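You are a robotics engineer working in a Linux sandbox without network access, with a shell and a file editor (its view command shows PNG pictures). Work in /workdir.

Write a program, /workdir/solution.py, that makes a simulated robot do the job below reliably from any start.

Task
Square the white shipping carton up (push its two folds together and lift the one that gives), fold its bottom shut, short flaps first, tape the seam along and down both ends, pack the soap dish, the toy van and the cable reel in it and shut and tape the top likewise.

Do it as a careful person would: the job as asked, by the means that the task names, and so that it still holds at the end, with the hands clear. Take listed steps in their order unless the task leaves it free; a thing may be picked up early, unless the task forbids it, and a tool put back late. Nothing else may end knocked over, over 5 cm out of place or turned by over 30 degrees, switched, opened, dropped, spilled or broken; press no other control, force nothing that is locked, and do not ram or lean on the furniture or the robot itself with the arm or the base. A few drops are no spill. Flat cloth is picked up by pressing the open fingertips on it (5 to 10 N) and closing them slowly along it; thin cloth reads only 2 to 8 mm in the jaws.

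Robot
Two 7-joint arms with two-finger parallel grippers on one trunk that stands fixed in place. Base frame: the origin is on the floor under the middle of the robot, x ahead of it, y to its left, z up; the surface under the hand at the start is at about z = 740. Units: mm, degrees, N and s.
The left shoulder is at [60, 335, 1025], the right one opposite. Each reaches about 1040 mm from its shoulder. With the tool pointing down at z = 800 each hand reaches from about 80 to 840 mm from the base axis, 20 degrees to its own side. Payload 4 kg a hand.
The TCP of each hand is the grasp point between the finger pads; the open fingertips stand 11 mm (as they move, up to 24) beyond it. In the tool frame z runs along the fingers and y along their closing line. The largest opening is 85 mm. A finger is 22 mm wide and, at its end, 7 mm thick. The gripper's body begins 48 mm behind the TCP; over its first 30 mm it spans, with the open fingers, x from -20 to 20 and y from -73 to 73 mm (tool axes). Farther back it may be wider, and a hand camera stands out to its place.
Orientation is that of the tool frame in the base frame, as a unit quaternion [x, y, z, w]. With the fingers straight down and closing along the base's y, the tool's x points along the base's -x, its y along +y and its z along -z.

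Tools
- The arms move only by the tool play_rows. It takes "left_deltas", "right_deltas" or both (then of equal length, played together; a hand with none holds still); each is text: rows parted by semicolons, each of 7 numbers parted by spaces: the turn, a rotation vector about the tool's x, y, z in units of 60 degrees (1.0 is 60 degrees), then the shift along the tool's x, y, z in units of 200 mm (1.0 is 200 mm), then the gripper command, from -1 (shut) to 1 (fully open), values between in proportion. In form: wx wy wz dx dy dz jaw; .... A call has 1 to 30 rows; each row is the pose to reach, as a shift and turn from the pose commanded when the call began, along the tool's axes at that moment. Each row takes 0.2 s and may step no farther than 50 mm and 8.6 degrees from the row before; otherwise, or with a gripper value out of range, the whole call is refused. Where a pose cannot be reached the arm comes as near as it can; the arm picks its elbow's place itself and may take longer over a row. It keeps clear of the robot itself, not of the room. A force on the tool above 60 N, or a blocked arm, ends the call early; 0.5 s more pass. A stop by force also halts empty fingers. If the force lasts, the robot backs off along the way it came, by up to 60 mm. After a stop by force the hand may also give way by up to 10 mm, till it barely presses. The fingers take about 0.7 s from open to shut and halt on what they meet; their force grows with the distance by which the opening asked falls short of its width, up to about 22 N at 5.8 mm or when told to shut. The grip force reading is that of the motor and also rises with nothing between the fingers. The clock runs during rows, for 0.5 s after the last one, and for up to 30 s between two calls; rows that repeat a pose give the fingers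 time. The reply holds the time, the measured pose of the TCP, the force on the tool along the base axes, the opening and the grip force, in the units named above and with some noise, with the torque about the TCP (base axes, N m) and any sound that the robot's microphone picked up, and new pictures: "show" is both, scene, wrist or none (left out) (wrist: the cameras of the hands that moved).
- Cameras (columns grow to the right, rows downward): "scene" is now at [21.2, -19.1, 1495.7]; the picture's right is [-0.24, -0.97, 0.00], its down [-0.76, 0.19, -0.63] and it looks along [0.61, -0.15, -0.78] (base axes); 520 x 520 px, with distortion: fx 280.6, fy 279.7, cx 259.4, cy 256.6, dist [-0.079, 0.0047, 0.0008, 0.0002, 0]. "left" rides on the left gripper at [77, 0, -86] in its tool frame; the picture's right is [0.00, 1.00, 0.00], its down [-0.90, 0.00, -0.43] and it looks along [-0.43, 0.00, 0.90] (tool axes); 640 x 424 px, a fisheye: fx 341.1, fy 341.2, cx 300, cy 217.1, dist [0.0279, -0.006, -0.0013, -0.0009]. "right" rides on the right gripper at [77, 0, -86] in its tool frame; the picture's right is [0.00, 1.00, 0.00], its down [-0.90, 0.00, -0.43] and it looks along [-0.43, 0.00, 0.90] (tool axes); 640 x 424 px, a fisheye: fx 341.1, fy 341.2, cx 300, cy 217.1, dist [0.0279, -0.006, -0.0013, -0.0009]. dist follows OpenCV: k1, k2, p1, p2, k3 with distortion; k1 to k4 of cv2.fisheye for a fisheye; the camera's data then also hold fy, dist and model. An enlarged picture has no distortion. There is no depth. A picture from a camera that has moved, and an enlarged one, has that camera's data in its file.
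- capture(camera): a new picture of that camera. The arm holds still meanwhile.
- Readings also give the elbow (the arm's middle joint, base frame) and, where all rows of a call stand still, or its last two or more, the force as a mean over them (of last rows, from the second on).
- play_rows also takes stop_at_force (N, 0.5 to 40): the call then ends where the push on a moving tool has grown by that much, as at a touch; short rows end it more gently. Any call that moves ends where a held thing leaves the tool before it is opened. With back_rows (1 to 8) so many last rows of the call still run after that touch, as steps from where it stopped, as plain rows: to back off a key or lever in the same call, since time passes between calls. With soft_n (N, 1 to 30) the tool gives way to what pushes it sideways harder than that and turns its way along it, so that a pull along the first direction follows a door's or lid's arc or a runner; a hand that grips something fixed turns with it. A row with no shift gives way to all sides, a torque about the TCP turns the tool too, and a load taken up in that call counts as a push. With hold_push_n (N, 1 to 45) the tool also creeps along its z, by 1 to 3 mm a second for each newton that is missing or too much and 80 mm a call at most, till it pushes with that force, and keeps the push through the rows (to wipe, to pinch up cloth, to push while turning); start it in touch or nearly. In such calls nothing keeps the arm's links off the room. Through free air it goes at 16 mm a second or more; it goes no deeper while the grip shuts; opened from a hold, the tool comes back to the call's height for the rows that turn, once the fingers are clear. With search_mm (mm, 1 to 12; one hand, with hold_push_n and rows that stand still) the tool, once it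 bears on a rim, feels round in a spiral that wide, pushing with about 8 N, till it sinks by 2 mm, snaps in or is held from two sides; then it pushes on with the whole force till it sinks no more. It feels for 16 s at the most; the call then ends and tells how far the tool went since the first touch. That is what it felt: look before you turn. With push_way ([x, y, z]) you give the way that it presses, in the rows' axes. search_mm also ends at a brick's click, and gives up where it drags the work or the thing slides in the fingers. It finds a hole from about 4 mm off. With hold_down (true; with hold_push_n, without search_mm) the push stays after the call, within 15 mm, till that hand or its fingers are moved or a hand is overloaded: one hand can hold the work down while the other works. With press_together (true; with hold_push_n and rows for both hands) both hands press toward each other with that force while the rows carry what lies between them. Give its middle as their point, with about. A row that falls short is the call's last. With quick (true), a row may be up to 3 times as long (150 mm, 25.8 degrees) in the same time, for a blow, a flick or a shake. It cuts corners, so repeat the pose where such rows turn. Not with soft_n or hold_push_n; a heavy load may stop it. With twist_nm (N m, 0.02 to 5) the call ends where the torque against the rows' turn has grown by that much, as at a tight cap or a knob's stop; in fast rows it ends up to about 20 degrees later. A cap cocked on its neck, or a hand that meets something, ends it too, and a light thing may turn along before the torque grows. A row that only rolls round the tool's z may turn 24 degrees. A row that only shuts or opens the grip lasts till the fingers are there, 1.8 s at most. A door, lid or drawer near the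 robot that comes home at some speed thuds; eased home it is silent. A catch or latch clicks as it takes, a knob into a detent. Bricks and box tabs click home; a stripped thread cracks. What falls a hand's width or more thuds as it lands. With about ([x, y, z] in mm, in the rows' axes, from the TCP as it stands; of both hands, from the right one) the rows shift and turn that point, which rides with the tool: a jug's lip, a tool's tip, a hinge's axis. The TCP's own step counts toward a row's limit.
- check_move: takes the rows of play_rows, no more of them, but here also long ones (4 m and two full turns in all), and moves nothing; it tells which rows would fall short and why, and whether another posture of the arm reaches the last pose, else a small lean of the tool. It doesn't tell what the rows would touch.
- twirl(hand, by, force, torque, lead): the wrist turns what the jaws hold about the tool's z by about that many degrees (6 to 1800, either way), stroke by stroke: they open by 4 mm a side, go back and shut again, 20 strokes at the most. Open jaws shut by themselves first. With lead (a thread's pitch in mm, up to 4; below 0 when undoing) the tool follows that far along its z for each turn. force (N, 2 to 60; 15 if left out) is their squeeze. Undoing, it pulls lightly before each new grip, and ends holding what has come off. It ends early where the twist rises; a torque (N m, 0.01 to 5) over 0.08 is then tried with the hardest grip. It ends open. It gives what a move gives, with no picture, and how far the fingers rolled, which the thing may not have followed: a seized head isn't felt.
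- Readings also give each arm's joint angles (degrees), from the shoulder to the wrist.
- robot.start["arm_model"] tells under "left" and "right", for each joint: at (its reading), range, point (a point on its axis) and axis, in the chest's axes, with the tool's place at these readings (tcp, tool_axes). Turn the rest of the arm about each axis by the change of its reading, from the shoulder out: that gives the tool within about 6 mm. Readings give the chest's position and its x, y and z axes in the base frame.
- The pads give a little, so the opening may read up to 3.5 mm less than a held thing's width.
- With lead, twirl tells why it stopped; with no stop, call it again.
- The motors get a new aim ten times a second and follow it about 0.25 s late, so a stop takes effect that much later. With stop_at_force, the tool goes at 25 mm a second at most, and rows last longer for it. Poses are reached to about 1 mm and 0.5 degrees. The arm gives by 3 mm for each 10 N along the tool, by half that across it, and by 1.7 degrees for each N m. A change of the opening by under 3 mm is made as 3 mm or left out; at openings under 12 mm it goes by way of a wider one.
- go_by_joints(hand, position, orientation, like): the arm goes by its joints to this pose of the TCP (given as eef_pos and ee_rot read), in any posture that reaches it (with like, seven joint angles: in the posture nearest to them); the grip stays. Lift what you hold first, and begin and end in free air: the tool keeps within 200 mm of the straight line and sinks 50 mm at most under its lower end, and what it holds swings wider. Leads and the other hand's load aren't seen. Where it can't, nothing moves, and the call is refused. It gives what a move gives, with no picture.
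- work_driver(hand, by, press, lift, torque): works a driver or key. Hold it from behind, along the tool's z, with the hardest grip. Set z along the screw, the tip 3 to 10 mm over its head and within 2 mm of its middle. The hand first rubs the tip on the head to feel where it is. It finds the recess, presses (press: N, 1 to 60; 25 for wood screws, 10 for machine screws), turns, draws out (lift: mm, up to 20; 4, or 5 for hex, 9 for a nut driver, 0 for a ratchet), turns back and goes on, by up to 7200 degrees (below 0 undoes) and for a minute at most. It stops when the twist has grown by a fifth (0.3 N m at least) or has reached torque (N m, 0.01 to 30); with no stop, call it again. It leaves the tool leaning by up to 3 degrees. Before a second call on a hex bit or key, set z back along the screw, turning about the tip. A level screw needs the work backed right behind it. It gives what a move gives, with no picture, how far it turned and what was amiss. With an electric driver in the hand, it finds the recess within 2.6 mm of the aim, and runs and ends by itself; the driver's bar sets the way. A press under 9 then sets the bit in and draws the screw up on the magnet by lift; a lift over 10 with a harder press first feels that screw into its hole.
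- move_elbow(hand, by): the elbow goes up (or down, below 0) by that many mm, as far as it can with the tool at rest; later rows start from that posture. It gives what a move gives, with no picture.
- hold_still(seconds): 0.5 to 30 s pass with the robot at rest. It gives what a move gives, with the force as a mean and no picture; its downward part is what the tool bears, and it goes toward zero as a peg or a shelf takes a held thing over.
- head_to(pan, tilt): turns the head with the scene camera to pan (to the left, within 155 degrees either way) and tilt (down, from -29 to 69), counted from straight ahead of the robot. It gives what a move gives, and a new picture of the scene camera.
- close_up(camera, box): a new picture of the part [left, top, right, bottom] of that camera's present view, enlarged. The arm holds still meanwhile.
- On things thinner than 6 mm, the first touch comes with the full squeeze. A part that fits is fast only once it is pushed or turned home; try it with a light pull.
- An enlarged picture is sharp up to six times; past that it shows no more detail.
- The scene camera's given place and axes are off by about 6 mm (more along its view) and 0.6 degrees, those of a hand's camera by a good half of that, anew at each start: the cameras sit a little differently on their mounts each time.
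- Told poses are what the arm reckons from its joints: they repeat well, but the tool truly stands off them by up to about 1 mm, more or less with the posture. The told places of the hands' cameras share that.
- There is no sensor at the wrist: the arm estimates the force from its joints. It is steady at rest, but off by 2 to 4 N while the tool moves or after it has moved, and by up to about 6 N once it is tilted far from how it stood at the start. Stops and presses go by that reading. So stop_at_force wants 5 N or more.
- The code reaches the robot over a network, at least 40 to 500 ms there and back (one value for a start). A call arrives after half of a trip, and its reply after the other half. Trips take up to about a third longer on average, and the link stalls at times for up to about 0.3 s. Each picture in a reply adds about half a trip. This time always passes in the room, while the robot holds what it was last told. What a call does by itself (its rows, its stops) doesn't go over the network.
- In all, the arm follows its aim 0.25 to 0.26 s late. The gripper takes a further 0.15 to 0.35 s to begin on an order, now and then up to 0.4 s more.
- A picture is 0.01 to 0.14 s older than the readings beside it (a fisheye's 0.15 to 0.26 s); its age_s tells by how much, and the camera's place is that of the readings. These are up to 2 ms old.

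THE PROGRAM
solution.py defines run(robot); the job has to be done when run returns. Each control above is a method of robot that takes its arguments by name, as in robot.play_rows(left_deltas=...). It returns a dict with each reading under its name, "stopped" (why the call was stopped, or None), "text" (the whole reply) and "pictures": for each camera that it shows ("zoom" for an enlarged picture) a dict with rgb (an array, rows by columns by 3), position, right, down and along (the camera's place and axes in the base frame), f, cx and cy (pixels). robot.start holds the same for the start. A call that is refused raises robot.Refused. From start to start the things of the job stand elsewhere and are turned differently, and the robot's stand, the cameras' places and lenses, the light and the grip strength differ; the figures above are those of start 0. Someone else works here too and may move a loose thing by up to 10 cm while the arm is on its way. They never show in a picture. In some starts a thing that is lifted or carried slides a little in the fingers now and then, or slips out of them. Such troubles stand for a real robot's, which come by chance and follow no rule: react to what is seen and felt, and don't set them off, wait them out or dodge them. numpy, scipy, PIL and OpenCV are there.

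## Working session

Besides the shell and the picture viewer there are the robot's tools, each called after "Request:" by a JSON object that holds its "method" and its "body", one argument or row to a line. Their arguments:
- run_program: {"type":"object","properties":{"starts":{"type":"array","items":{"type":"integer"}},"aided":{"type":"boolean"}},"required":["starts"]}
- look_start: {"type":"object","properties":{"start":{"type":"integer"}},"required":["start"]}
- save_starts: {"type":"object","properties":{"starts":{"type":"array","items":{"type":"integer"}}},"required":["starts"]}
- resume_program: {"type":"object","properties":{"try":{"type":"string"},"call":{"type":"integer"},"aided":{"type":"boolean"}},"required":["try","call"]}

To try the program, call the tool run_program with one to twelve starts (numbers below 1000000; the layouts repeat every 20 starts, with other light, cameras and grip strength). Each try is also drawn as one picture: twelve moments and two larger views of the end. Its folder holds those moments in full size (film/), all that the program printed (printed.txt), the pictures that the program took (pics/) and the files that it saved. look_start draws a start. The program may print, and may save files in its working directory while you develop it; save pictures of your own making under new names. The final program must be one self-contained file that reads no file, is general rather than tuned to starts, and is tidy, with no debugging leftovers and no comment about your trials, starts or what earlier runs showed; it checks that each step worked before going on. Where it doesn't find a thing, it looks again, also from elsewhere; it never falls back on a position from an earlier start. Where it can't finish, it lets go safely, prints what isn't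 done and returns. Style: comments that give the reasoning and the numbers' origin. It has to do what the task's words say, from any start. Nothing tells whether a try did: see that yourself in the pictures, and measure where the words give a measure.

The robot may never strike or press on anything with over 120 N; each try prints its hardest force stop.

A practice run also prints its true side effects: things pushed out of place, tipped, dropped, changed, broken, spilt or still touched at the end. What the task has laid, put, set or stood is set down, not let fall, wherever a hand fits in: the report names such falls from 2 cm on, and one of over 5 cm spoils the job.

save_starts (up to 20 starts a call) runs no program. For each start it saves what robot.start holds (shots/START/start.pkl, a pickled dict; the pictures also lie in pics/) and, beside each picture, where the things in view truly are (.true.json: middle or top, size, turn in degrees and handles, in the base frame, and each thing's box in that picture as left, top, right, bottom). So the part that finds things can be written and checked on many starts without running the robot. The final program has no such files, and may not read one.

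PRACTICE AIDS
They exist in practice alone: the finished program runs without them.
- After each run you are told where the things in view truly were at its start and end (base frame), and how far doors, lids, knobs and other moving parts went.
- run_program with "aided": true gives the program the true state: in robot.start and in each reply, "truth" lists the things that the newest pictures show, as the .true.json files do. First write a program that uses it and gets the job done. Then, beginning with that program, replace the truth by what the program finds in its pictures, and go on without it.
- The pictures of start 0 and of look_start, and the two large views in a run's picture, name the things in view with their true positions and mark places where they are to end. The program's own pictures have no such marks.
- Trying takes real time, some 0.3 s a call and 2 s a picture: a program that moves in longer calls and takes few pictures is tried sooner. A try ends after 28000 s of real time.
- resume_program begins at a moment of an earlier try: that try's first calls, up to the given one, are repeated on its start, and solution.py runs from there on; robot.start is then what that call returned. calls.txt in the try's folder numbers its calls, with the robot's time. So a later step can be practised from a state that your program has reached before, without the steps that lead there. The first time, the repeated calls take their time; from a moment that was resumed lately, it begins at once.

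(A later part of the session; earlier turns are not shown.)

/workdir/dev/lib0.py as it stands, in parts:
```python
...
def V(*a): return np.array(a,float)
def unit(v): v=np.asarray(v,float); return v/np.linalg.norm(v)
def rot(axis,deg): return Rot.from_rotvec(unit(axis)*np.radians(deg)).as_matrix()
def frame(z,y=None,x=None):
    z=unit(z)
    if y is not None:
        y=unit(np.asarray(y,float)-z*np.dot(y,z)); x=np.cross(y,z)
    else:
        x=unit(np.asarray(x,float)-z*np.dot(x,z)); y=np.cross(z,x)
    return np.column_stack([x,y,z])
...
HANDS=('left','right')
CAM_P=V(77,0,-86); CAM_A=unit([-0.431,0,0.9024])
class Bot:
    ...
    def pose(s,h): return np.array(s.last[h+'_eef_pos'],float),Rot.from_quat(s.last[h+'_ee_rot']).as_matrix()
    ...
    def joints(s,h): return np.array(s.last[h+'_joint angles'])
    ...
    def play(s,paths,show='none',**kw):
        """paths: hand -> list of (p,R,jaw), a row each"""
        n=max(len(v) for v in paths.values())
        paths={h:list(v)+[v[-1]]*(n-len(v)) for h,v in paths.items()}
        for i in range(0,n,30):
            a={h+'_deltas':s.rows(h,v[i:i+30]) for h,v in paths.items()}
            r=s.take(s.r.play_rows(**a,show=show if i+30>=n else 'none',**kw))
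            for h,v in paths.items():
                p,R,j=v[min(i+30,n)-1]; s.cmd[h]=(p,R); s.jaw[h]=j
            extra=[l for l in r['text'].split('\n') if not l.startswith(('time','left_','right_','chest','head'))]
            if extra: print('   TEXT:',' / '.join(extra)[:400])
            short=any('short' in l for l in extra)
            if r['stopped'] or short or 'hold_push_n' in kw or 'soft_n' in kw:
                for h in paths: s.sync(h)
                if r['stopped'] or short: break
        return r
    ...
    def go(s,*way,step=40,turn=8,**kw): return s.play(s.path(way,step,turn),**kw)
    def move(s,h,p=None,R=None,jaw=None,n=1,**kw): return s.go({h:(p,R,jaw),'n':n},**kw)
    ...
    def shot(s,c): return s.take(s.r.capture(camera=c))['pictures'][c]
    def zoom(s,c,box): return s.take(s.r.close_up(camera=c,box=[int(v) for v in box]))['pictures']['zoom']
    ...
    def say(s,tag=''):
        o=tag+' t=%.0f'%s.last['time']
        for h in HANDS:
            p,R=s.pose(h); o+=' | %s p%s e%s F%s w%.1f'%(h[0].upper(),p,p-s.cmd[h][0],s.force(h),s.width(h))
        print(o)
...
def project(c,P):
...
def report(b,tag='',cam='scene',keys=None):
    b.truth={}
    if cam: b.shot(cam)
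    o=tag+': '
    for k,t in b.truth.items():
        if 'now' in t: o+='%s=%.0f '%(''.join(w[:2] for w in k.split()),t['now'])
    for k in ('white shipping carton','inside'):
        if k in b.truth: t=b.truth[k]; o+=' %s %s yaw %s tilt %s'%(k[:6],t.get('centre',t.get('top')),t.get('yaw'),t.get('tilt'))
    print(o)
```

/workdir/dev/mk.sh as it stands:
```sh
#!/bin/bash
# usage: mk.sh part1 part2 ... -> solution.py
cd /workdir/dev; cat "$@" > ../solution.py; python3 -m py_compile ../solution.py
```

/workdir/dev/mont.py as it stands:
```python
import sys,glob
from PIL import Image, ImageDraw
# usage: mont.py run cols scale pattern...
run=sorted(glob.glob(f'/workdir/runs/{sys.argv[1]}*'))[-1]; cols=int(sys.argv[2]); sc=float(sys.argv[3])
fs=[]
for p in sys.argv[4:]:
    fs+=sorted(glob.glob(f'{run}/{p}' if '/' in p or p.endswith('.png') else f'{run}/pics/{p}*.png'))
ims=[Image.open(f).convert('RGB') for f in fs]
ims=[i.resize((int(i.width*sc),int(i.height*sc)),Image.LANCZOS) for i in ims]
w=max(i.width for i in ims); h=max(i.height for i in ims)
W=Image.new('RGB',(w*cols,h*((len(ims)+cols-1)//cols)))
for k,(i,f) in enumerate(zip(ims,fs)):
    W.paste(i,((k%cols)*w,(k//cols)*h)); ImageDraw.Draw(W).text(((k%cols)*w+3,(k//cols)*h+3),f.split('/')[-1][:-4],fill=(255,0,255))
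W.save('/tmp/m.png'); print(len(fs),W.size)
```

Request:
{"method": "run_program", "body": {
  "starts": [0],
  "aided": true
}}

```text
start 0: the program ran to its end; ended at 26 s after 22 calls; force stops 0; side effects: order box left is still touched; order box right is still touched; picture: runs/005_start0/film.png
truly, at the start (base frame, mm): soap dish middle [538.0, -370.0, 760.0], turned -170.0 degrees; white shipping carton inside top [429.0, 131.0, 813.0], turned -89.0 degrees; toy van middle [523.0, -286.0, 767.0], turned -170.0 degrees; cable reel middle [510.0, -212.0, 764.0], turned -170.0 degrees; white shipping carton left wall middle [473.0, 162.0, 748.0], turned to 2.0 degrees (shut 90.0, open 0.0); white shipping carton left bottom flap middle [390.0, 160.0, 748.0], turned to 0.0 degrees (shut 90.0, open 0.0); white shipping carton front bottom flap middle [387.0, 130.0, 742.0], turned to 0.0 degrees (shut 90.0, open 0.0); white shipping carton left top flap middle [555.0, 164.0, 748.0], turned to 0.0 degrees (shut 90.0, open 0.0); white shipping carton front top flap middle [560.0, 134.0, 742.0], turned to 0.0 degrees (shut 90.0, open 0.0); white shipping carton back wall middle [476.0, -8.0, 751.0], turned to 178.0 degrees (shut 90.0, open 0.0); white shipping carton back bottom flap middle [390.0, -10.0, 751.0], turned to 0.0 degrees (shut 90.0, open 0.0); white shipping carton back top flap middle [563.0, -6.0, 751.0], turned to 0.0 degrees (shut 90.0, open 0.0); blue tape gun middle [515.0, 356.0, 769.0], turned 11.0 degrees; picking board middle [523.0, -286.0, 744.0], turned -170.0 degrees
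truly, at the end (base frame, mm): soap dish middle [538.0, -370.0, 760.0], turned -170.0 degrees; white shipping carton inside top [428.0, 205.0, 856.0], turned -89.0 degrees; toy van middle [523.0, -286.0, 767.0], turned -170.0 degrees; cable reel middle [510.0, -212.0, 764.0], turned -170.0 degrees; white shipping carton right wall middle [476.0, 25.0, 892.0], turned to 2.0 degrees (shut 90.0, open 0.0); white shipping carton back wall middle [476.0, 54.0, 880.0], turned to 178.0 degrees (shut 90.0, open 0.0); white shipping carton left wall middle [473.0, 195.0, 785.0], turned to 2.1 degrees (shut 90.0, open 0.0); white shipping carton right bottom flap middle [394.0, 24.0, 891.0], turned to -0.0 degrees (shut 90.0, open 0.0); white shipping carton back top flap middle [562.0, 56.0, 880.0], turned to 0.0 degrees (shut 90.0, open 0.0); white shipping carton left top flap middle [555.0, 197.0, 785.0], turned to 0.0 degrees (shut 90.0, open 0.0); white shipping carton back bottom flap middle [389.0, 53.0, 880.0], turned to 0.0 degrees (shut 90.0, open 0.0); white shipping carton left bottom flap middle [391.0, 193.0, 785.0], turned to 0.0 degrees (shut 90.0, open 0.0); blue tape gun middle [515.0, 356.0, 769.0], turned 11.0 degrees; white shipping carton front top flap middle [560.0, 168.0, 796.0], turned to -0.0 degrees (shut 90.0, open 0.0); white shipping carton front bottom flap middle [387.0, 165.0, 796.0], turned to 0.0 degrees (shut 90.0, open 0.0); picking board middle [523.0, -286.0, 744.0], turned -170.0 degrees
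truly, parts that move: white shipping carton left wall turns from 90 (shut) to 0 (open) degrees: 2 at the start, 2 to 2.1 on the way, 2.1 at the end; white shipping carton left bottom flap turns from 90 (shut) to 0 (open) degrees: 0 at the start, 0 to 0 on the way, 0 at the end; white shipping carton front bottom flap turns from 90 (shut) to 0 (open) degrees: 0 at the start, 0 to 0 on the way, 0 at the end; white shipping carton left top flap turns from 90 (shut) to 0 (open) degrees: 0 at the start, 0 to 0 on the way, 0 at the end; white shipping carton front top flap turns from 90 (shut) to 0 (open) degrees: 0 at the start, 0 to 0 on the way, -0 at the end; white shipping carton back wall turns from 90 (shut) to 0 (open) degrees: 178 at the start, 178 to 178 on the way, 178 at the end; white shipping carton back bottom flap turns from 90 (shut) to 0 (open) degrees: 0 at the start, 0 to 0 on the way, 0 at the end; white shipping carton back top flap turns from 90 (shut) to 0 (open) degrees: 0 at the start, 0 to 0 on the way, 0 at the end
XT: right joints allow a turn about the tool's z of: [360.0, -70.0]
push 10 t=14 | L p[472.3 240.4 765.4] e[ 0.4 -0.1  0. ] F[ 0.1 -0.5 -0.2] w0.0 | R p[477.7 -76.4 774.7] e[ 0.1  0.4 -0.3] F[ 0.  -1.3  0.5] w85.0
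   TEXT: right joints allow a turn about the tool's z of: [360.0, -70.0]
push 14 t=15 | L p[472.4 240.6 765.6] e[0.5 0.1 0.2] F[0.2 0.2 0.4] w0.0 | R p[477.3 -72.5 774.8] e[-0.3  0.3 -0.2] F[-0.1 -1.5  1. ] w85.0
   TEXT: right joints allow a turn about the tool's z of: [360.0, -70.0]
push 18 t=16 | L p[472.6 242.1 765.6] e[0.7 1.6 0.2] F[0.4 2.8 1.1] w0.0 | R p[477.9 -70.4 774.4] e[ 0.4 -1.6 -0.6] F[-0.2 -5.1  0.3] w85.0
pushed: bawa=178 lewa=2 batofl=0 letofl=0 babofl=0 lebofl=0 frtofl=0 frbofl=0  inside [429.0, 136.0, 813.0] yaw -89.0 tilt None
   TEXT: right joints allow a turn about the tool's z of: [360.0, -70.0]
arc 10 t=17 | L p[472.3 243.2 765.7] e[0.4 2.7 0.3] F[1.2 4.1 0.1] w0.0 | R p[477.1 -68.5 797.8] e[-0.3 -1.8 -1.5] F[ 0.7 -4.1  0.4] w85.0
arc: bawa=178 lewa=2 letofl=0 lebofl=0 batofl=0 babofl=0 frtofl=0 frbofl=0  inside [429.0, 142.0, 820.0] yaw -89.0 tilt None
   TEXT: right joints allow a turn about the tool's z of: [360.0, -70.0]
arc 20 t=19 | L p[472.1 244.6 766. ] e[0.2 4.1 0.6] F[0.4 6.6 1.1] w0.0 | R p[477.7 -64.1 821.9] e[ 0.4 -3.7 -1. ] F[-0.7 -7.9 -0.8] w85.8
arc: lewa=2 bawa=178 letofl=0 lebofl=0 batofl=0 babofl=0 frtofl=0 frbofl=0  inside [429.0, 149.0, 827.0] yaw -89.0 tilt None
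   TEXT: right joints allow a turn about the tool's z of: [360.0, -70.0]
arc 40 t=21 | L p[472.2 250.7 766.7] e[ 0.3 10.2  1.3] F[-0.6 15.2  3.3] w0.0 | R p[479.7 -47.1 865.1] e[  2.8 -11.    0.1] F[  0.6 -21.    5.7] w85.8
arc: lewa=2 bawa=178 letofl=0 lebofl=0 batofl=0 babofl=0 frtofl=0 frbofl=0  inside [429.0, 167.0, 838.0] yaw -88.0 tilt None
   TEXT: right joints allow a turn about the tool's z of: [360.0, -80.0]
arc 60 t=24 | L p[472.1 257.9 767.4] e[ 0.2 17.4  2. ] F[ 0.7 25.9  5.5] w0.0 | R p[476.2 -26.6 894.8] e[ -0.1 -27.8  -1.4] F[  1.  -34.   11.9] w85.8
arc: lewa=2 bawa=178 letofl=0 lebofl=0 batofl=0 babofl=0 frtofl=0 frbofl=0  inside [428.0, 185.0, 845.0] yaw -89.0 tilt None
   TEXT: right joints allow a turn about the tool's z of: [360.0, -80.0]
arc 80 t=26 | L p[472.6 256.6 768.6] e[ 0.7 16.1  3.2] F[ 1.9 24.4  6.4] w0.0 | R p[480.1  23.  920.7] e[  4.6 -23.9   7.8] F[  0.2 -38.1  24.5] w86.8
arc: bawa=178 lewa=2 ribofl=-0 batofl=0 letofl=0 babofl=0 lebofl=0 frtofl=-0 frbofl=0  inside [428.0, 205.0, 856.0] yaw -89.0 tilt None
```

```bash
cd /workdir/dev; python3 - <<'E'
s=open('lib0.py').read()
s=s.replace("if not l.startswith(('time','left_','right_','chest','head'))]","if not l.startswith(('time','left_','right_','chest','head')) and 'joints allow' not in l]")
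open('lib0.py','w').write(s)
E
cat > e2.py <<'E'
def run(robot):
    b=Bot(robot)
    t=b.truth['inside']; Rc=rot(Z,t['yaw']+90); a,u=Rc[:,0],Rc[:,1]
    o=V(*t['top'])+a*45; o[2]=740
    def P(aa,uu,z): return o+a*aa+u*uu+Z*z
    RL=frame(-Z,y=u); RR=RL
    def tcp(tip): return tip-RL@V(0,0,24)
    b.go({'left':(tcp(P(0,115,120)),RL,0),'right':(tcp(P(0,-255,120)),RR,0)})
    b.go({'left':(tcp(P(0,115,10)),),'right':(tcp(P(0,-255,10)),)})
    for h,uu in (('left',115),('right',-255)):
        b.move(h,tcp(P(0,uu,-8)),stop_at_force=5,step=4); b.say('down')
        p,R=b.pose(h); b.move(h,p+Z*2)
    pl=b.cmd['left'][0]; pr=b.cmd['right'][0]
    for d in (7,10,14,18,22,26,30,36):
        b.go({'left':(pl-u*d,),'right':(pr+u*d,)},step=3); b.say('push %d'%d); report(b,'')
E
./mk.sh lib0.py e2.py
```

```text
(no output)
```

Request:
{"method": "run_program", "body": {
  "starts": [0],
  "aided": true
}}

```text
start 0: the program ran to its end; ended at 20 s after 22 calls; force stops 0; side effects: order box is still touched; order box left is still touched; order box back is still touched; picture: runs/006_start0/film.png
truly, at the start (base frame, mm): soap dish middle [538.0, -370.0, 760.0], turned -170.0 degrees; white shipping carton inside top [429.0, 131.0, 813.0], turned -89.0 degrees; toy van middle [523.0, -286.0, 767.0], turned -170.0 degrees; cable reel middle [510.0, -212.0, 764.0], turned -170.0 degrees; white shipping carton left wall middle [473.0, 162.0, 748.0], turned to 2.0 degrees (shut 90.0, open 0.0); white shipping carton left bottom flap middle [390.0, 160.0, 748.0], turned to 0.0 degrees (shut 90.0, open 0.0); white shipping carton front bottom flap middle [387.0, 130.0, 742.0], turned to 0.0 degrees (shut 90.0, open 0.0); white shipping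 carton left top flap middle [555.0, 164.0, 748.0], turned to 0.0 degrees (shut 90.0, open 0.0); white shipping carton front top flap middle [560.0, 134.0, 742.0], turned to 0.0 degrees (shut 90.0, open 0.0); white shipping carton back wall middle [476.0, -8.0, 751.0], turned to 178.0 degrees (shut 90.0, open 0.0); white shipping carton back bottom flap middle [390.0, -10.0, 751.0], turned to 0.0 degrees (shut 90.0, open 0.0); white shipping carton back top flap middle [563.0, -6.0, 751.0], turned to 0.0 degrees (shut 90.0, open 0.0); blue tape gun middle [515.0, 356.0, 769.0], turned 11.0 degrees; picking board middle [523.0, -286.0, 744.0], turned -170.0 degrees
truly, at the end (base frame, mm): soap dish middle [538.0, -370.0, 760.0], turned -170.0 degrees; white shipping carton inside top [429.0, 131.0, 813.0], turned -89.0 degrees; toy van middle [523.0, -286.0, 767.0], turned -170.0 degrees; cable reel middle [510.0, -212.0, 764.0], turned -170.0 degrees; white shipping carton left wall middle [472.0, 162.0, 748.0], turned to 2.0 degrees (shut 90.0, open 0.0); white shipping carton left top flap middle [555.0, 164.0, 748.0], turned to 0.0 degrees (shut 90.0, open 0.0); white shipping carton back wall middle [477.0, -8.0, 751.0], turned to 178.0 degrees (shut 90.0, open 0.0); white shipping carton left bottom flap middle [390.0, 160.0, 748.0], turned to 0.0 degrees (shut 90.0, open 0.0); white shipping carton right bottom flap middle [395.0, -40.0, 744.0], turned to -0.0 degrees (shut 90.0, open 0.0); white shipping carton front top flap middle [559.0, 134.0, 742.0], turned to 0.0 degrees (shut 90.0, open 0.0); white shipping carton front bottom flap middle [387.0, 130.0, 742.0], turned to 0.0 degrees (shut 90.0, open 0.0); white shipping carton back bottom flap middle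 [390.0, -10.0, 751.0], turned to 0.0 degrees (shut 90.0, open 0.0); white shipping carton back top flap middle [563.0, -6.0, 751.0], turned to 0.0 degrees (shut 90.0, open 0.0); blue tape gun middle [515.0, 356.0, 769.0], turned 11.0 degrees; picking board middle [523.0, -286.0, 744.0], turned -170.0 degrees; carton leaflet middle [852.0, -26.0, 873.0], turned -88.0 degrees
truly, parts that move: white shipping carton left wall turns from 90 (shut) to 0 (open) degrees: 2 at the start, 2 to 2 on the way, 2 at the end; white shipping carton left bottom flap turns from 90 (shut) to 0 (open) degrees: 0 at the start, 0 to 0 on the way, 0 at the end; white shipping carton front bottom flap turns from 90 (shut) to 0 (open) degrees: 0 at the start, 0 to 0 on the way, 0 at the end; white shipping carton left top flap turns from 90 (shut) to 0 (open) degrees: 0 at the start, 0 to 0 on the way, 0 at the end; white shipping carton front top flap turns from 90 (shut) to 0 (open) degrees: 0 at the start, 0 to 0 on the way, 0 at the end; white shipping carton back wall turns from 90 (shut) to 0 (open) degrees: 178 at the start, 178 to 178 on the way, 178 at the end; white shipping carton back bottom flap turns from 90 (shut) to 0 (open) degrees: 0 at the start, 0 to 0 on the way, 0 at the end; white shipping carton back top flap turns from 90 (shut) to 0 (open) degrees: 0 at the start, 0 to 0 on the way, 0 at the end
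 0.4] w0.0
   TEXT: stopped in row 5 (right hand): the force on the tool changed by as much as was asked; the commanded pose now lies on the row's line, as far along as the tool got
down t=8 | L p[472.5 246.9 765.8] e[ 0.9 -0.3  0. ] F[ 0.5 -0.8 -1.1] w0.0 | R p[ 478.  -124.8  763.9] e[0. 0. 0.] F[-0.8 -0.1  0.7] w0.0
push 7 t=11 | L p[472.6 241.  766. ] e[0.9 0.8 0.2] F[-1.4  1.4 -1.1] w0.0 | R p[ 478.4 -117.1  765. ] e[ 0.5  0.7 -0.9] F[-1.1 -1.4  0.8] w0.0
: lewa=2 letofl=0 bawa=178 lebofl=0 frtofl=0 frbofl=0 babofl=0 batofl=0  inside [429.0, 134.0, 814.0] yaw -89.0 tilt None
push 10 t=12 | L p[472.6 240.2 766.1] e[0.8 3.  0.3] F[-1.4  5.2 -1. ] w0.0 | R p[ 478.  -117.4  765.1] e[ 0.2 -2.6 -0.8] F[-1.6 -6.6  2. ] w0.0
: lewa=2 letofl=0 bawa=178 lebofl=0 frtofl=0 frbofl=0 babofl=0 batofl=0  inside [429.0, 134.0, 813.0] yaw -89.0 tilt None
push 14 t=14 | L p[472.6 240.3 766.2] e[0.8 7.1 0.4] F[-1.5 10.3 -0.2] w0.0 | R p[ 478.7 -116.8  765.2] e[ 0.9 -6.  -0.7] F[ -1.4 -11.2   3.4] w0.0
: lewa=2 letofl=0 bawa=178 lebofl=0 frtofl=0 frbofl=0 babofl=0 batofl=0  inside [429.0, 134.0, 813.0] yaw -89.0 tilt None
push 18 t=15 | L p[472.2 239.8 766.3] e[ 0.3 10.6  0.5] F[-1.1 16.2  0.1] w0.0 | R p[ 478.8 -116.6  765.2] e[ 1.1 -9.8 -0.7] F[ -1.5 -17.7   4.7] w0.0
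: lewa=2 letofl=0 bawa=178 lebofl=0 frtofl=0 frbofl=0 babofl=0 batofl=0  inside [429.0, 134.0, 813.0] yaw -88.0 tilt None
push 22 t=16 | L p[472.1 239.4 766.4] e[ 0.1 14.2  0.6] F[-1.6 20.9  2.5] w0.0 | R p[ 478.9 -116.5  765.2] e[  1.3 -13.7  -0.7] F[ -1.9 -21.7   5.8] w0.0
: lewa=2 letofl=0 bawa=178 lebofl=0 frtofl=0 frbofl=0 babofl=0 batofl=0  inside [429.0, 134.0, 813.0] yaw -88.0 tilt None
push 26 t=18 | L p[472.2 238.6 766.7] e[ 0.1 17.4  0.9] F[-0.6 26.3  3.7] w0.0 | R p[ 479.1 -116.3  765.3] e[  1.6 -17.5  -0.6] F[ -2.7 -27.8   7.3] w0.0
: lewa=2 letofl=0 bawa=178 lebofl=0 frtofl=0 frbofl=0 babofl=0 batofl=0  inside [429.0, 134.0, 813.0] yaw -88.0 tilt None
push 30 t=19 | L p[472.3 237.8 767. ] e[ 0.2 20.6  1.2] F[-0.9 30.6  4.1] w0.0 | R p[ 479.3 -116.2  765.4] e[  1.8 -21.4  -0.5] F[ -1.3 -29.8   7.6] w0.0
: lewa=2 letofl=0 bawa=178 lebofl=0 frtofl=0 frbofl=0 babofl=0 batofl=0  inside [429.0, 134.0, 813.0] yaw -88.0 tilt None
push 36 t=20 | L p[472.6 234.5 766.9] e[ 0.4 23.3  1.1] F[-0.1 34.4  4.4] w0.0 | R p[ 477.9 -118.9  765.9] e[  0.5 -30.1   0. ] F[  0.7 -30.3   9.6] w0.0
: lewa=2 letofl=0 bawa=178 lebofl=0 frtofl=0 frbofl=0 babofl=0 batofl=0  inside [429.0, 131.0, 813.0] yaw -89.0 tilt None
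```

```bash
cd /workdir/dev; python3 - <<'E'
s=open('lib0.py').read()
s=s.replace("if extra: print('   TEXT:',' / '.join(extra)[:400])","if extra and 'as much as was asked' not in extra[0]: print('   TEXT:',' / '.join(extra)[:300])")
s=s.replace("""        if 'now' in t: o+=""","""        if 'now' in t and (keys is None or any(w in k for w in keys)): o+=""").replace("'%s=%.0f '","'%s=%.1f '")
open('lib0.py','w').write(s)
E
cat > e2.py <<'E'
def run(robot):
    b=Bot(robot)
    t=b.truth['inside']; Rc=rot(Z,t['yaw']+90); a,u=Rc[:,0],Rc[:,1]
    o=V(*t['top'])+a*45; o[2]=740
    def P(aa,uu,z): return o+a*aa+u*uu+Z*z
    RL=frame(-Z,y=u); RR=RL
    def tcp(tip): return tip-RL@V(0,0,24)
    b.go({'left':(tcp(P(0,115,120)),RL,0),'right':(tcp(P(0,-255,120)),RR,0)})
    b.go({'left':(tcp(P(0,115,10)),),'right':(tcp(P(0,-255,10)),)})
    b.go({'left':(tcp(P(0,115,1.5)),),'right':(tcp(P(0,-255,1.5)),)},step=3)
    pl=b.cmd['left'][0]; pr=b.cmd['right'][0]
    d=20
    b.go({'left':(pl-u*d,),'right':(pr+u*d,)},step=3); b.say('push %d'%d)
    pl=b.cmd['left'][0]; pr=b.cmd['right'][0]
    for z in (10,25,50,80,110):
        b.move('left',pl+Z*z-u*(340-np.sqrt(340**2-z*z)),step=5); b.say('lift %d'%z); report(b,'',keys=['wall'])
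E
./mk.sh lib0.py e2.py
```

```text
(no output)
```

Request:
{"method": "run_program", "body": {
  "starts": [0],
  "aided": true
}}

```text
start 0: the program ran to its end; ended at 17 s after 14 calls; force stops 0; side effects: order box is still touched; order box left is still touched; order box back is still touched; picture: runs/007_start0/film.png
truly, at the start (base frame, mm): soap dish middle [538.0, -370.0, 760.0], turned -170.0 degrees; white shipping carton inside top [429.0, 131.0, 813.0], turned -89.0 degrees; toy van middle [523.0, -286.0, 767.0], turned -170.0 degrees; cable reel middle [510.0, -212.0, 764.0], turned -170.0 degrees; white shipping carton left wall middle [473.0, 162.0, 748.0], turned to 2.0 degrees (shut 90.0, open 0.0); white shipping carton left bottom flap middle [390.0, 160.0, 748.0], turned to 0.0 degrees (shut 90.0, open 0.0); white shipping carton front bottom flap middle [387.0, 130.0, 742.0], turned to 0.0 degrees (shut 90.0, open 0.0); white shipping carton left top flap middle [555.0, 164.0, 748.0], turned to 0.0 degrees (shut 90.0, open 0.0); white shipping carton front top flap middle [560.0, 134.0, 742.0], turned to 0.0 degrees (shut 90.0, open 0.0); white shipping carton back wall middle [476.0, -8.0, 751.0], turned to 178.0 degrees (shut 90.0, open 0.0); white shipping carton back bottom flap middle [390.0, -10.0, 751.0], turned to 0.0 degrees (shut 90.0, open 0.0); white shipping carton back top flap middle [563.0, -6.0, 751.0], turned to 0.0 degrees (shut 90.0, open 0.0); blue tape gun middle [515.0, 356.0, 769.0], turned 11.0 degrees; picking board middle [523.0, -286.0, 744.0], turned -170.0 degrees
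truly, at the end (base frame, mm): soap dish middle [538.0, -370.0, 760.0], turned -170.0 degrees; white shipping carton inside top [430.0, 97.0, 886.0], turned -89.0 degrees; toy van middle [523.0, -286.0, 767.0], turned -170.0 degrees; cable reel middle [510.0, -212.0, 764.0], turned -170.0 degrees; white shipping carton left wall middle [474.0, 149.0, 835.0], turned to 2.1 degrees (shut 90.0, open 0.0); white shipping carton back wall middle [477.0, -12.0, 779.0], turned to 177.9 degrees (shut 90.0, open 0.0); white shipping carton left top flap middle [556.0, 150.0, 835.0], turned to 0.0 degrees (shut 90.0, open 0.0); white shipping carton left bottom flap middle [392.0, 147.0, 835.0], turned to 0.0 degrees (shut 90.0, open 0.0); white shipping carton back top flap middle [564.0, -10.0, 779.0], turned to 0.0 degrees (shut 90.0, open 0.0); white shipping carton back bottom flap middle [391.0, -14.0, 779.0], turned to 0.0 degrees (shut 90.0, open 0.0); white shipping carton front top flap middle [561.0, 124.0, 818.0], turned to 0.0 degrees (shut 90.0, open 0.0); white shipping carton front bottom flap middle [388.0, 121.0, 818.0], turned to 0.0 degrees (shut 90.0, open 0.0); picking board middle [523.0, -286.0, 744.0], turned -170.0 degrees; blue tape gun middle [515.0, 356.0, 769.0], turned 11.0 degrees; carton leaflet middle [852.0, -26.0, 873.0], turned -88.0 degrees
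truly, parts that move: white shipping carton left wall turns from 90 (shut) to 0 (open) degrees: 2 at the start, 2 to 2.1 on the way, 2.1 at the end; white shipping carton left bottom flap turns from 90 (shut) to 0 (open) degrees: 0 at the start, 0 to 0 on the way, 0 at the end; white shipping carton front bottom flap turns from 90 (shut) to 0 (open) degrees: 0 at the start, 0 to 0 on the way, 0 at the end; white shipping carton left top flap turns from 90 (shut) to 0 (open) degrees: 0 at the start, 0 to 0 on the way, 0 at the end; white shipping carton front top flap turns from 90 (shut) to 0 (open) degrees: 0 at the start, 0 to 0 on the way, 0 at the end; white shipping carton back wall turns from 90 (shut) to 0 (open) degrees: 178 at the start, 177.9 to 178 on the way, 177.9 at the end; white shipping carton back bottom flap turns from 90 (shut) to 0 (open) degrees: 0 at the start, 0 to 0 on the way, 0 at the end; white shipping carton back top flap turns from 90 (shut) to 0 (open) degrees: 0 at the start, 0 to 0 on the way, 0 at the end
push 20 t=7 | L p[471.8 239.5 766.4] e[-0.5 12.7  0.9] F[-1.5 17.9  2.3] w0.0 | R p[ 479.3 -116.4  765.9] e[  1.2 -13.2   0.4] F[ -1.5 -19.5   5.6] w0.0
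lift 10 t=8 | L p[472.2 239.3 774.8] e[-0.1 12.7 -0.7] F[ 0.8 18.6 -1.4] w0.0 | R p[ 479.5 -116.8  763.9] e[  1.4 -13.6  -1.6] F[  0.4 -18.2   1.2] w0.0
: lewa=2.0 bawa=178.0  inside [429.0, 132.0, 819.0] yaw -89.0 tilt None
lift 25 t=10 | L p[472.1 238.4 789.8] e[-0.3 12.5 -0.7] F[-0.6 18.1  0.6] w0.0 | R p[ 479.5 -116.8  763.9] e[  1.4 -13.6  -1.6] F[  0.4 -18.1   1.2] w0.0
: lewa=2.0 bawa=178.0  inside [429.0, 128.0, 829.0] yaw -89.0 tilt None
lift 50 t=12 | L p[471.9 236.  815.3] e[-0.5 12.9 -0.2] F[-0.6 19.2  1.1] w0.0 | R p[ 479.5 -116.8  763.9] e[  1.4 -13.6  -1.6] F[  0.5 -18.    1.1] w0.0
: lewa=2.0 bawa=178.0  inside [429.0, 122.0, 847.0] yaw -89.0 tilt None
lift 80 t=14 | L p[473.  228.1 846.6] e[ 0.5 10.9  1.1] F[-0.7 15.9  2. ] w0.0 | R p[ 479.5 -117.   764.3] e[  1.4 -13.8  -1.2] F[  1.2 -19.9   2.2] w0.0
: lewa=2.1 bawa=177.9  inside [430.0, 110.0, 866.0] yaw -89.0 tilt None
lift 110 t=17 | L p[473.  219.3 877.2] e[ 0.3 10.8  1.7] F[-0.5 15.9  4. ] w0.0 | R p[ 479.5 -117.2  764.1] e[  1.4 -14.   -1.4] F[  1.4 -20.3   1.9] w0.0
: lewa=2.1 bawa=177.9  inside [430.0, 97.0, 886.0] yaw -89.0 tilt None
```

```bash
cd /workdir/dev
cat > e2.py <<'E'
def run(robot):
    b=Bot(robot)
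    t=b.truth['inside']; Rc=rot(Z,t['yaw']+90); a,u=Rc[:,0],Rc[:,1]
    o=V(*t['top'])+a*45; o[2]=740
    def P(aa,uu,z): return o+a*aa+u*uu+Z*z
    for h,uu in (('left',100),('right',-240)):
        R=frame(rot(u,-35)@(-Z),y=u); print(R)
        eye=P(-121-150,uu,75)
        p=eye-R@CAM_P
        b.move(h,p+Z*100,R,85); b.move(h,p,R); b.say(); print(b.joints(h))
        c=b.shot(h); uv=project(c,P(-119,uu,5)); print(uv)
        b.zoom(h,[uv[0]-45,uv[1]-45,uv[0]+45,uv[1]+45])
        b.move(h,p+Z*100,R)
E
./mk.sh lib0.py e2.py
```

```text
(no output)
```

Request:
{"method": "run_program", "body": {
  "starts": [0],
  "aided": true
}}

```text
start 0: the program ran to its end; ended at 11 s after 10 calls; force stops 0; side effects: none; picture: runs/008_start0/film.png
truly, at the start (base frame, mm): soap dish middle [538.0, -370.0, 760.0], turned -170.0 degrees; white shipping carton inside top [429.0, 131.0, 813.0], turned -89.0 degrees; toy van middle [523.0, -286.0, 767.0], turned -170.0 degrees; cable reel middle [510.0, -212.0, 764.0], turned -170.0 degrees; white shipping carton left wall middle [473.0, 162.0, 748.0], turned to 2.0 degrees (shut 90.0, open 0.0); white shipping carton left bottom flap middle [390.0, 160.0, 748.0], turned to 0.0 degrees (shut 90.0, open 0.0); white shipping carton front bottom flap middle [387.0, 130.0, 742.0], turned to 0.0 degrees (shut 90.0, open 0.0); white shipping carton left top flap middle [555.0, 164.0, 748.0], turned to 0.0 degrees (shut 90.0, open 0.0); white shipping carton front top flap middle [560.0, 134.0, 742.0], turned to 0.0 degrees (shut 90.0, open 0.0); white shipping carton back wall middle [476.0, -8.0, 751.0], turned to 178.0 degrees (shut 90.0, open 0.0); white shipping carton back bottom flap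 middle [390.0, -10.0, 751.0], turned to 0.0 degrees (shut 90.0, open 0.0); white shipping carton back top flap middle [563.0, -6.0, 751.0], turned to 0.0 degrees (shut 90.0, open 0.0); blue tape gun middle [515.0, 356.0, 769.0], turned 11.0 degrees; picking board middle [523.0, -286.0, 744.0], turned -170.0 degrees
truly, at the end (base frame, mm): soap dish middle [538.0, -370.0, 760.0], turned -170.0 degrees; white shipping carton inside top [429.0, 131.0, 813.0], turned -89.0 degrees; toy van middle [523.0, -286.0, 767.0], turned -170.0 degrees; cable reel middle [510.0, -212.0, 764.0], turned -170.0 degrees; white shipping carton right bottom flap middle [395.0, -40.0, 744.0], turned to -0.0 degrees (shut 90.0, open 0.0); white shipping carton back bottom flap middle [390.0, -10.0, 751.0], turned to 0.0 degrees (shut 90.0, open 0.0); white shipping carton left bottom flap middle [390.0, 160.0, 748.0], turned to 0.0 degrees (shut 90.0, open 0.0); white shipping carton front bottom flap middle [387.0, 130.0, 742.0], turned to 0.0 degrees (shut 90.0, open 0.0); white shipping carton left wall middle [473.0, 162.0, 748.0], turned to 2.0 degrees (shut 90.0, open 0.0); white shipping carton back wall middle [476.0, -8.0, 751.0], turned to 178.0 degrees (shut 90.0, open 0.0); white shipping carton left top flap middle [555.0, 164.0, 748.0], turned to 0.0 degrees (shut 90.0, open 0.0); blue tape gun middle [515.0, 356.0, 769.0], turned 11.0 degrees; white shipping carton back top flap middle [563.0, -6.0, 751.0], turned to 0.0 degrees (shut 90.0, open 0.0); white shipping carton front top flap middle [560.0, 134.0, 742.0], turned to 0.0 degrees (shut 90.0, open 0.0); picking board middle [523.0, -286.0, 744.0], turned -170.0 degrees
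truly, parts that move: white shipping carton left wall turns from 90 (shut) to 0 (open) degrees: 2 at the start, 2 to 2 on the way, 2 at the end; white shipping carton left bottom flap turns from 90 (shut) to 0 (open) degrees: 0 at the start, 0 to 0 on the way, 0 at the end; white shipping carton front bottom flap turns from 90 (shut) to 0 (open) degrees: 0 at the start, 0 to 0 on the way, 0 at the end; white shipping carton left top flap turns from 90 (shut) to 0 (open) degrees: 0 at the start, 0 to 0 on the way, 0 at the end; white shipping carton front top flap turns from 90 (shut) to 0 (open) degrees: 0 at the start, 0 to 0 on the way, 0 at the end; white shipping carton back wall turns from 90 (shut) to 0 (open) degrees: 178 at the start, 178 to 178 on the way, 178 at the end; white shipping carton back bottom flap turns from 90 (shut) to 0 (open) degrees: 0 at the start, 0 to 0 on the way, 0 at the end; white shipping carton back top flap turns from 90 (shut) to 0 (open) degrees: 0 at the start, 0 to 0 on the way, 0 at the end
[[-0.8 -0.   0.6]
 [-0.   1.   0. ]
 [-0.6  0.  -0.8]]
   TEXT: left hand out of reach, approached as far as the arm can: row 7 (row 7: joint 4 at its end (1 is at the shoulder); short by 39.0 mm and 5.0 degrees)
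   TEXT: left hand out of reach, approached as far as the arm can: row 1 (row 1: joint 4 at its end (1 is at the shoulder); short by 32.0 mm and 1.0 degrees)
 t=4 | L p[332.8 216.  918.3] e[0. 0. 0.] F[-0.2  0.6  0. ] w85.0 | R p[ 398.2 -229.5 1135.1] e[0. 0. 0.] F[-1.2 -0.4  0.8] w85.0
[-43.3  -1.  -82.7 145.1  57.5  21.3  87.7]
[316.6  76.2]
   TEXT: left hand out of reach, approached as far as the arm can: row 1 (row 1: joint 4 at its end (1 is at the shoulder); short by 37.0 mm and 5.0 degrees)
[[-0.8 -0.   0.6]
 [-0.   1.   0. ]
 [-0.6  0.  -0.8]]
   TEXT: right hand out of reach, approached as far as the arm can: row 2 (row 2: the arm would meet the robot's body; short by 18.0 mm and 0.0 degrees)
 t=10 | L p[332.9 215.9 918.3] e[0. 0. 0.] F[ 0.7 -0.3 -0.5] w85.0 | R p[ 319.8 -111.7  840.4] e[0. 0. 0.] F[-2.3 -1.4  0.5] w85.0
[ -74.4  -36.4 -122.1  144.     9.6   -5.6  111.9]
[298.5 161.2]
```

```bash
cd /workdir; python3 dev/mont.py 008 2 1 '*zoom'
```

```text
2 (1280, 640)
```

View /tmp/m.png

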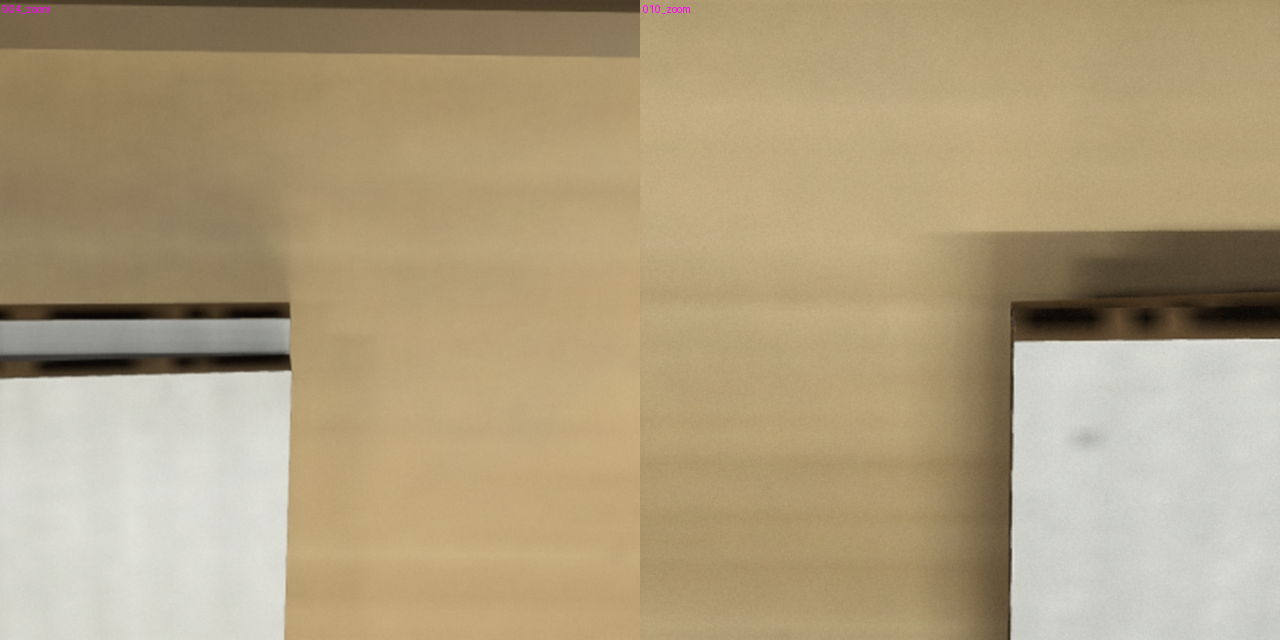

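```bash
cd /workdir/dev; cat > e2.py <<'E'
def run(robot):
    b=Bot(robot)
    t=b.truth['inside']; Rc=rot(Z,t['yaw']+90); a,u=Rc[:,0],Rc[:,1]
    o=V(*t['top'])+a*45; o[2]=740
    def P(aa,uu,z): return o+a*aa+u*uu+Z*z
    RL=frame(-Z,y=u); RR=RL
    def tcp(tip): return tip-RL@V(0,0,24)
    b.go({'left':(tcp(P(0,115,120)),RL,0),'right':(tcp(P(0,-255,120)),RR,0)})
    b.go({'left':(tcp(P(0,115,10)),),'right':(tcp(P(0,-255,10)),)})
    b.go({'left':(tcp(P(0,115,0.5)),),'right':(tcp(P(0,-255,0.5)),)},step=3)
    pl=b.cmd['left'][0]; pr=b.cmd['right'][0]
    d=16
    b.go({'left':(pl-u*d,),'right':(pr+u*d,)},step=3); b.say('push %d'%d)
    pl=b.cmd['left'][0]; pr=b.cmd['right'][0]
    z=60
    b.move('left',pl+Z*z-u*(340-np.sqrt(340**2-z*z)),step=5); b.say('lift %d'%z); report(b,'',keys=['wall'])
    pl=b.cmd['left'][0]; pr=b.cmd['right'][0]; e=unit(pl-pr)
    for d in (8,14,20,25,30):
        b.go({'left':(pl-e*d,),'right':(pr+u*d,)},step=3); b.say('push %d'%d); report(b,'',keys=['wall'])
E
./mk.sh lib0.py e2.py
```

```text
(no output)
```

Request:
{"method": "run_program", "body": {
  "starts": [0],
  "aided": true
}}

```text
start 0: the program ran to its end; ended at 22 s after 16 calls; force stops 0; side effects: order box back is still touched; picture: runs/009_start0/film.png
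truly, at the start (base frame, mm): soap dish middle [538.0, -370.0, 760.0], turned -170.0 degrees; white shipping carton inside top [429.0, 131.0, 813.0], turned -89.0 degrees; toy van middle [523.0, -286.0, 767.0], turned -170.0 degrees; cable reel middle [510.0, -212.0, 764.0], turned -170.0 degrees; white shipping carton left wall middle [473.0, 162.0, 748.0], turned to 2.0 degrees (shut 90.0, open 0.0); white shipping carton left bottom flap middle [390.0, 160.0, 748.0], turned to 0.0 degrees (shut 90.0, open 0.0); white shipping carton front bottom flap middle [387.0, 130.0, 742.0], turned to 0.0 degrees (shut 90.0, open 0.0); white shipping carton left top flap middle [555.0, 164.0, 748.0], turned to 0.0 degrees (shut 90.0, open 0.0); white shipping carton front top flap middle [560.0, 134.0, 742.0], turned to 0.0 degrees (shut 90.0, open 0.0); white shipping carton back wall middle [476.0, -8.0, 751.0], turned to 178.0 degrees (shut 90.0, open 0.0); white shipping carton back bottom flap middle [390.0, -10.0, 751.0], turned to 0.0 degrees (shut 90.0, open 0.0); white shipping carton back top flap middle [563.0, -6.0, 751.0], turned to 0.0 degrees (shut 90.0, open 0.0); blue tape gun middle [515.0, 356.0, 769.0], turned 11.0 degrees; picking board middle [523.0, -286.0, 744.0], turned -170.0 degrees
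truly, at the end (base frame, mm): soap dish middle [538.0, -370.0, 760.0], turned -170.0 degrees; white shipping carton inside top [430.0, 172.0, 814.0], turned -89.0 degrees; toy van middle [523.0, -286.0, 767.0], turned -170.0 degrees; cable reel middle [510.0, -212.0, 764.0], turned -170.0 degrees; white shipping carton left wall middle [474.0, 203.0, 748.0], turned to 2.0 degrees (shut 90.0, open 0.0); white shipping carton left bottom flap middle [392.0, 201.0, 748.0], turned to 0.2 degrees (shut 90.0, open 0.0); white shipping carton left top flap middle [557.0, 204.0, 748.0], turned to 0.2 degrees (shut 90.0, open 0.0); white shipping carton back wall middle [477.0, 33.0, 751.0], turned to 178.0 degrees (shut 90.0, open 0.0); white shipping carton right bottom flap middle [395.0, 1.0, 744.0], turned to 0.2 degrees (shut 90.0, open 0.0); white shipping carton front bottom flap middle [388.0, 171.0, 742.0], turned to 0.1 degrees (shut 90.0, open 0.0); white shipping carton front top flap middle [561.0, 174.0, 742.0], turned to -0.0 degrees (shut 90.0, open 0.0); white shipping carton back bottom flap middle [391.0, 31.0, 750.0], turned to 0.1 degrees (shut 90.0, open 0.0); white shipping carton back top flap middle [564.0, 34.0, 750.0], turned to 0.1 degrees (shut 90.0, open 0.0); blue tape gun middle [515.0, 356.0, 769.0], turned 11.0 degrees; picking board middle [523.0, -286.0, 744.0], turned -170.0 degrees; carton leaflet middle [852.0, -26.0, 873.0], turned -88.0 degrees
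truly, parts that move: white shipping carton left wall turns from 90 (shut) to 0 (open) degrees: 2 at the start, 2 to 2 on the way, 2 at the end; white shipping carton left bottom flap turns from 90 (shut) to 0 (open) degrees: 0 at the start, 0 to 0.2 on the way, 0.2 at the end; white shipping carton front bottom flap turns from 90 (shut) to 0 (open) degrees: 0 at the start, 0 to 0.1 on the way, 0.1 at the end; white shipping carton left top flap turns from 90 (shut) to 0 (open) degrees: 0 at the start, 0 to 0.2 on the way, 0.2 at the end; white shipping carton front top flap turns from 90 (shut) to 0 (open) degrees: 0 at the start, 0 to 0 on the way, -0 at the end; white shipping carton back wall turns from 90 (shut) to 0 (open) degrees: 178 at the start, 178 to 178 on the way, 178 at the end; white shipping carton back bottom flap turns from 90 (shut) to 0 (open) degrees: 0 at the start, 0 to 0.1 on the way, 0.1 at the end; white shipping carton back top flap turns from 90 (shut) to 0 (open) degrees: 0 at the start, 0 to 0.1 on the way, 0.1 at the end
push 16 t=8 | L p[471.8 242.8 764.5] e[-0.5 12.   0. ] F[ 0.5 17.1  1.8] w0.0 | R p[ 479.2 -119.1  764.7] e[  1.  -11.9   0.2] F[ -1.  -17.3   3.7] w0.0
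lift 60 t=12 | L p[472.1 237.8 825.3] e[-0.3 12.4  0.8] F[-1.1 17.3  1.8] w0.0 | R p[ 479.5 -119.5  763.9] e[  1.3 -12.3  -0.6] F[ -1.  -18.9   1.9] w0.0
: lewa=2.0 bawa=178.0  inside [429.0, 116.0, 855.0] yaw -89.0 tilt None
push 8 t=13 | L p[472.3 237.8 824.9] e[-0.2 20.2  1.8] F[-1.3 29.   4.3] w0.0 | R p[ 479.5 -119.2  763.9] e[  1.5 -20.   -0.6] F[ -2.1 -29.3   5. ] w0.0
: lewa=2.0 bawa=178.0  inside [430.0, 116.0, 855.0] yaw -89.0 tilt None
push 14 t=14 | L p[472.8 236.1 823.4] e[ 0.2 24.4  1.4] F[-1.4 36.   4.4] w0.0 | R p[ 479.8 -120.7  763.8] e[  1.9 -27.5  -0.7] F[  0.7 -30.1   5.4] w0.0
: lewa=2.0 bawa=178.0  inside [430.0, 115.0, 854.0] yaw -89.0 tilt None
   TEXT: stops so far: 1 / stopped in row 2 (right hand): the arm was blocked (hand on something outside); the commanded pose is now the measured one
push 20 t=16 | L p[473.  229.8 821.7] e[0. 0. 0.] F[-0.1 -1.  -2.6] w0.0 | R p[ 477.8 -125.3  764.1] e[0. 0. 0.] F[-0.6 -0.2  1.1] w0.0
: lewa=2.0 bawa=178.0  inside [429.0, 126.0, 814.0] yaw -89.0 tilt None
   TEXT: stops so far: 1
push 25 t=20 | L p[472.7 200.8 820.2] e[-0.1 -0.   0.1] F[-0.2 -1.  -1.5] w0.0 | R p[478.3 -83.3 764.2] e[ 0.6 -1.1 -0.3] F[-0.3 -0.9  0.5] w0.0
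: lewa=2.0 bawa=178.0  inside [430.0, 167.0, 814.0] yaw -89.0 tilt None
   TEXT: stops so far: 1
push 30 t=21 | L p[472.4 196.5 819.3] e[-0.5  0.6  0.1] F[-0.7 -0.2 -0.1] w0.0 | R p[477.9 -78.7 764.6] e[ 0.3 -1.5  0.1] F[ 0.3 -0.8  2. ] w0.0
: lewa=2.0 bawa=178.0  inside [430.0, 172.0, 814.0] yaw -89.0 tilt None
```

```bash
cd /workdir/dev
cat ../runs/009_start0/calls.txt | head -7; cat > e2.py <<'E'
def run(robot):
    b=Bot(robot); b.say()
    for h in HANDS:
        c=b.shot(h); p,R=b.pose(h); uv=project(c,p+R[:,2]*15)
        b.zoom(h,[uv[0]-70,uv[1]-70,uv[0]+70,uv[1]+70])
E
./mk.sh lib0.py e2.py
```

```text
1 3.0 s play_rows
2 4.2 s play_rows
3 6.4 s play_rows
4 8.3 s play_rows
5 11.6 s play_rows
6 11.8 s capture
7 13.1 s play_rows
```

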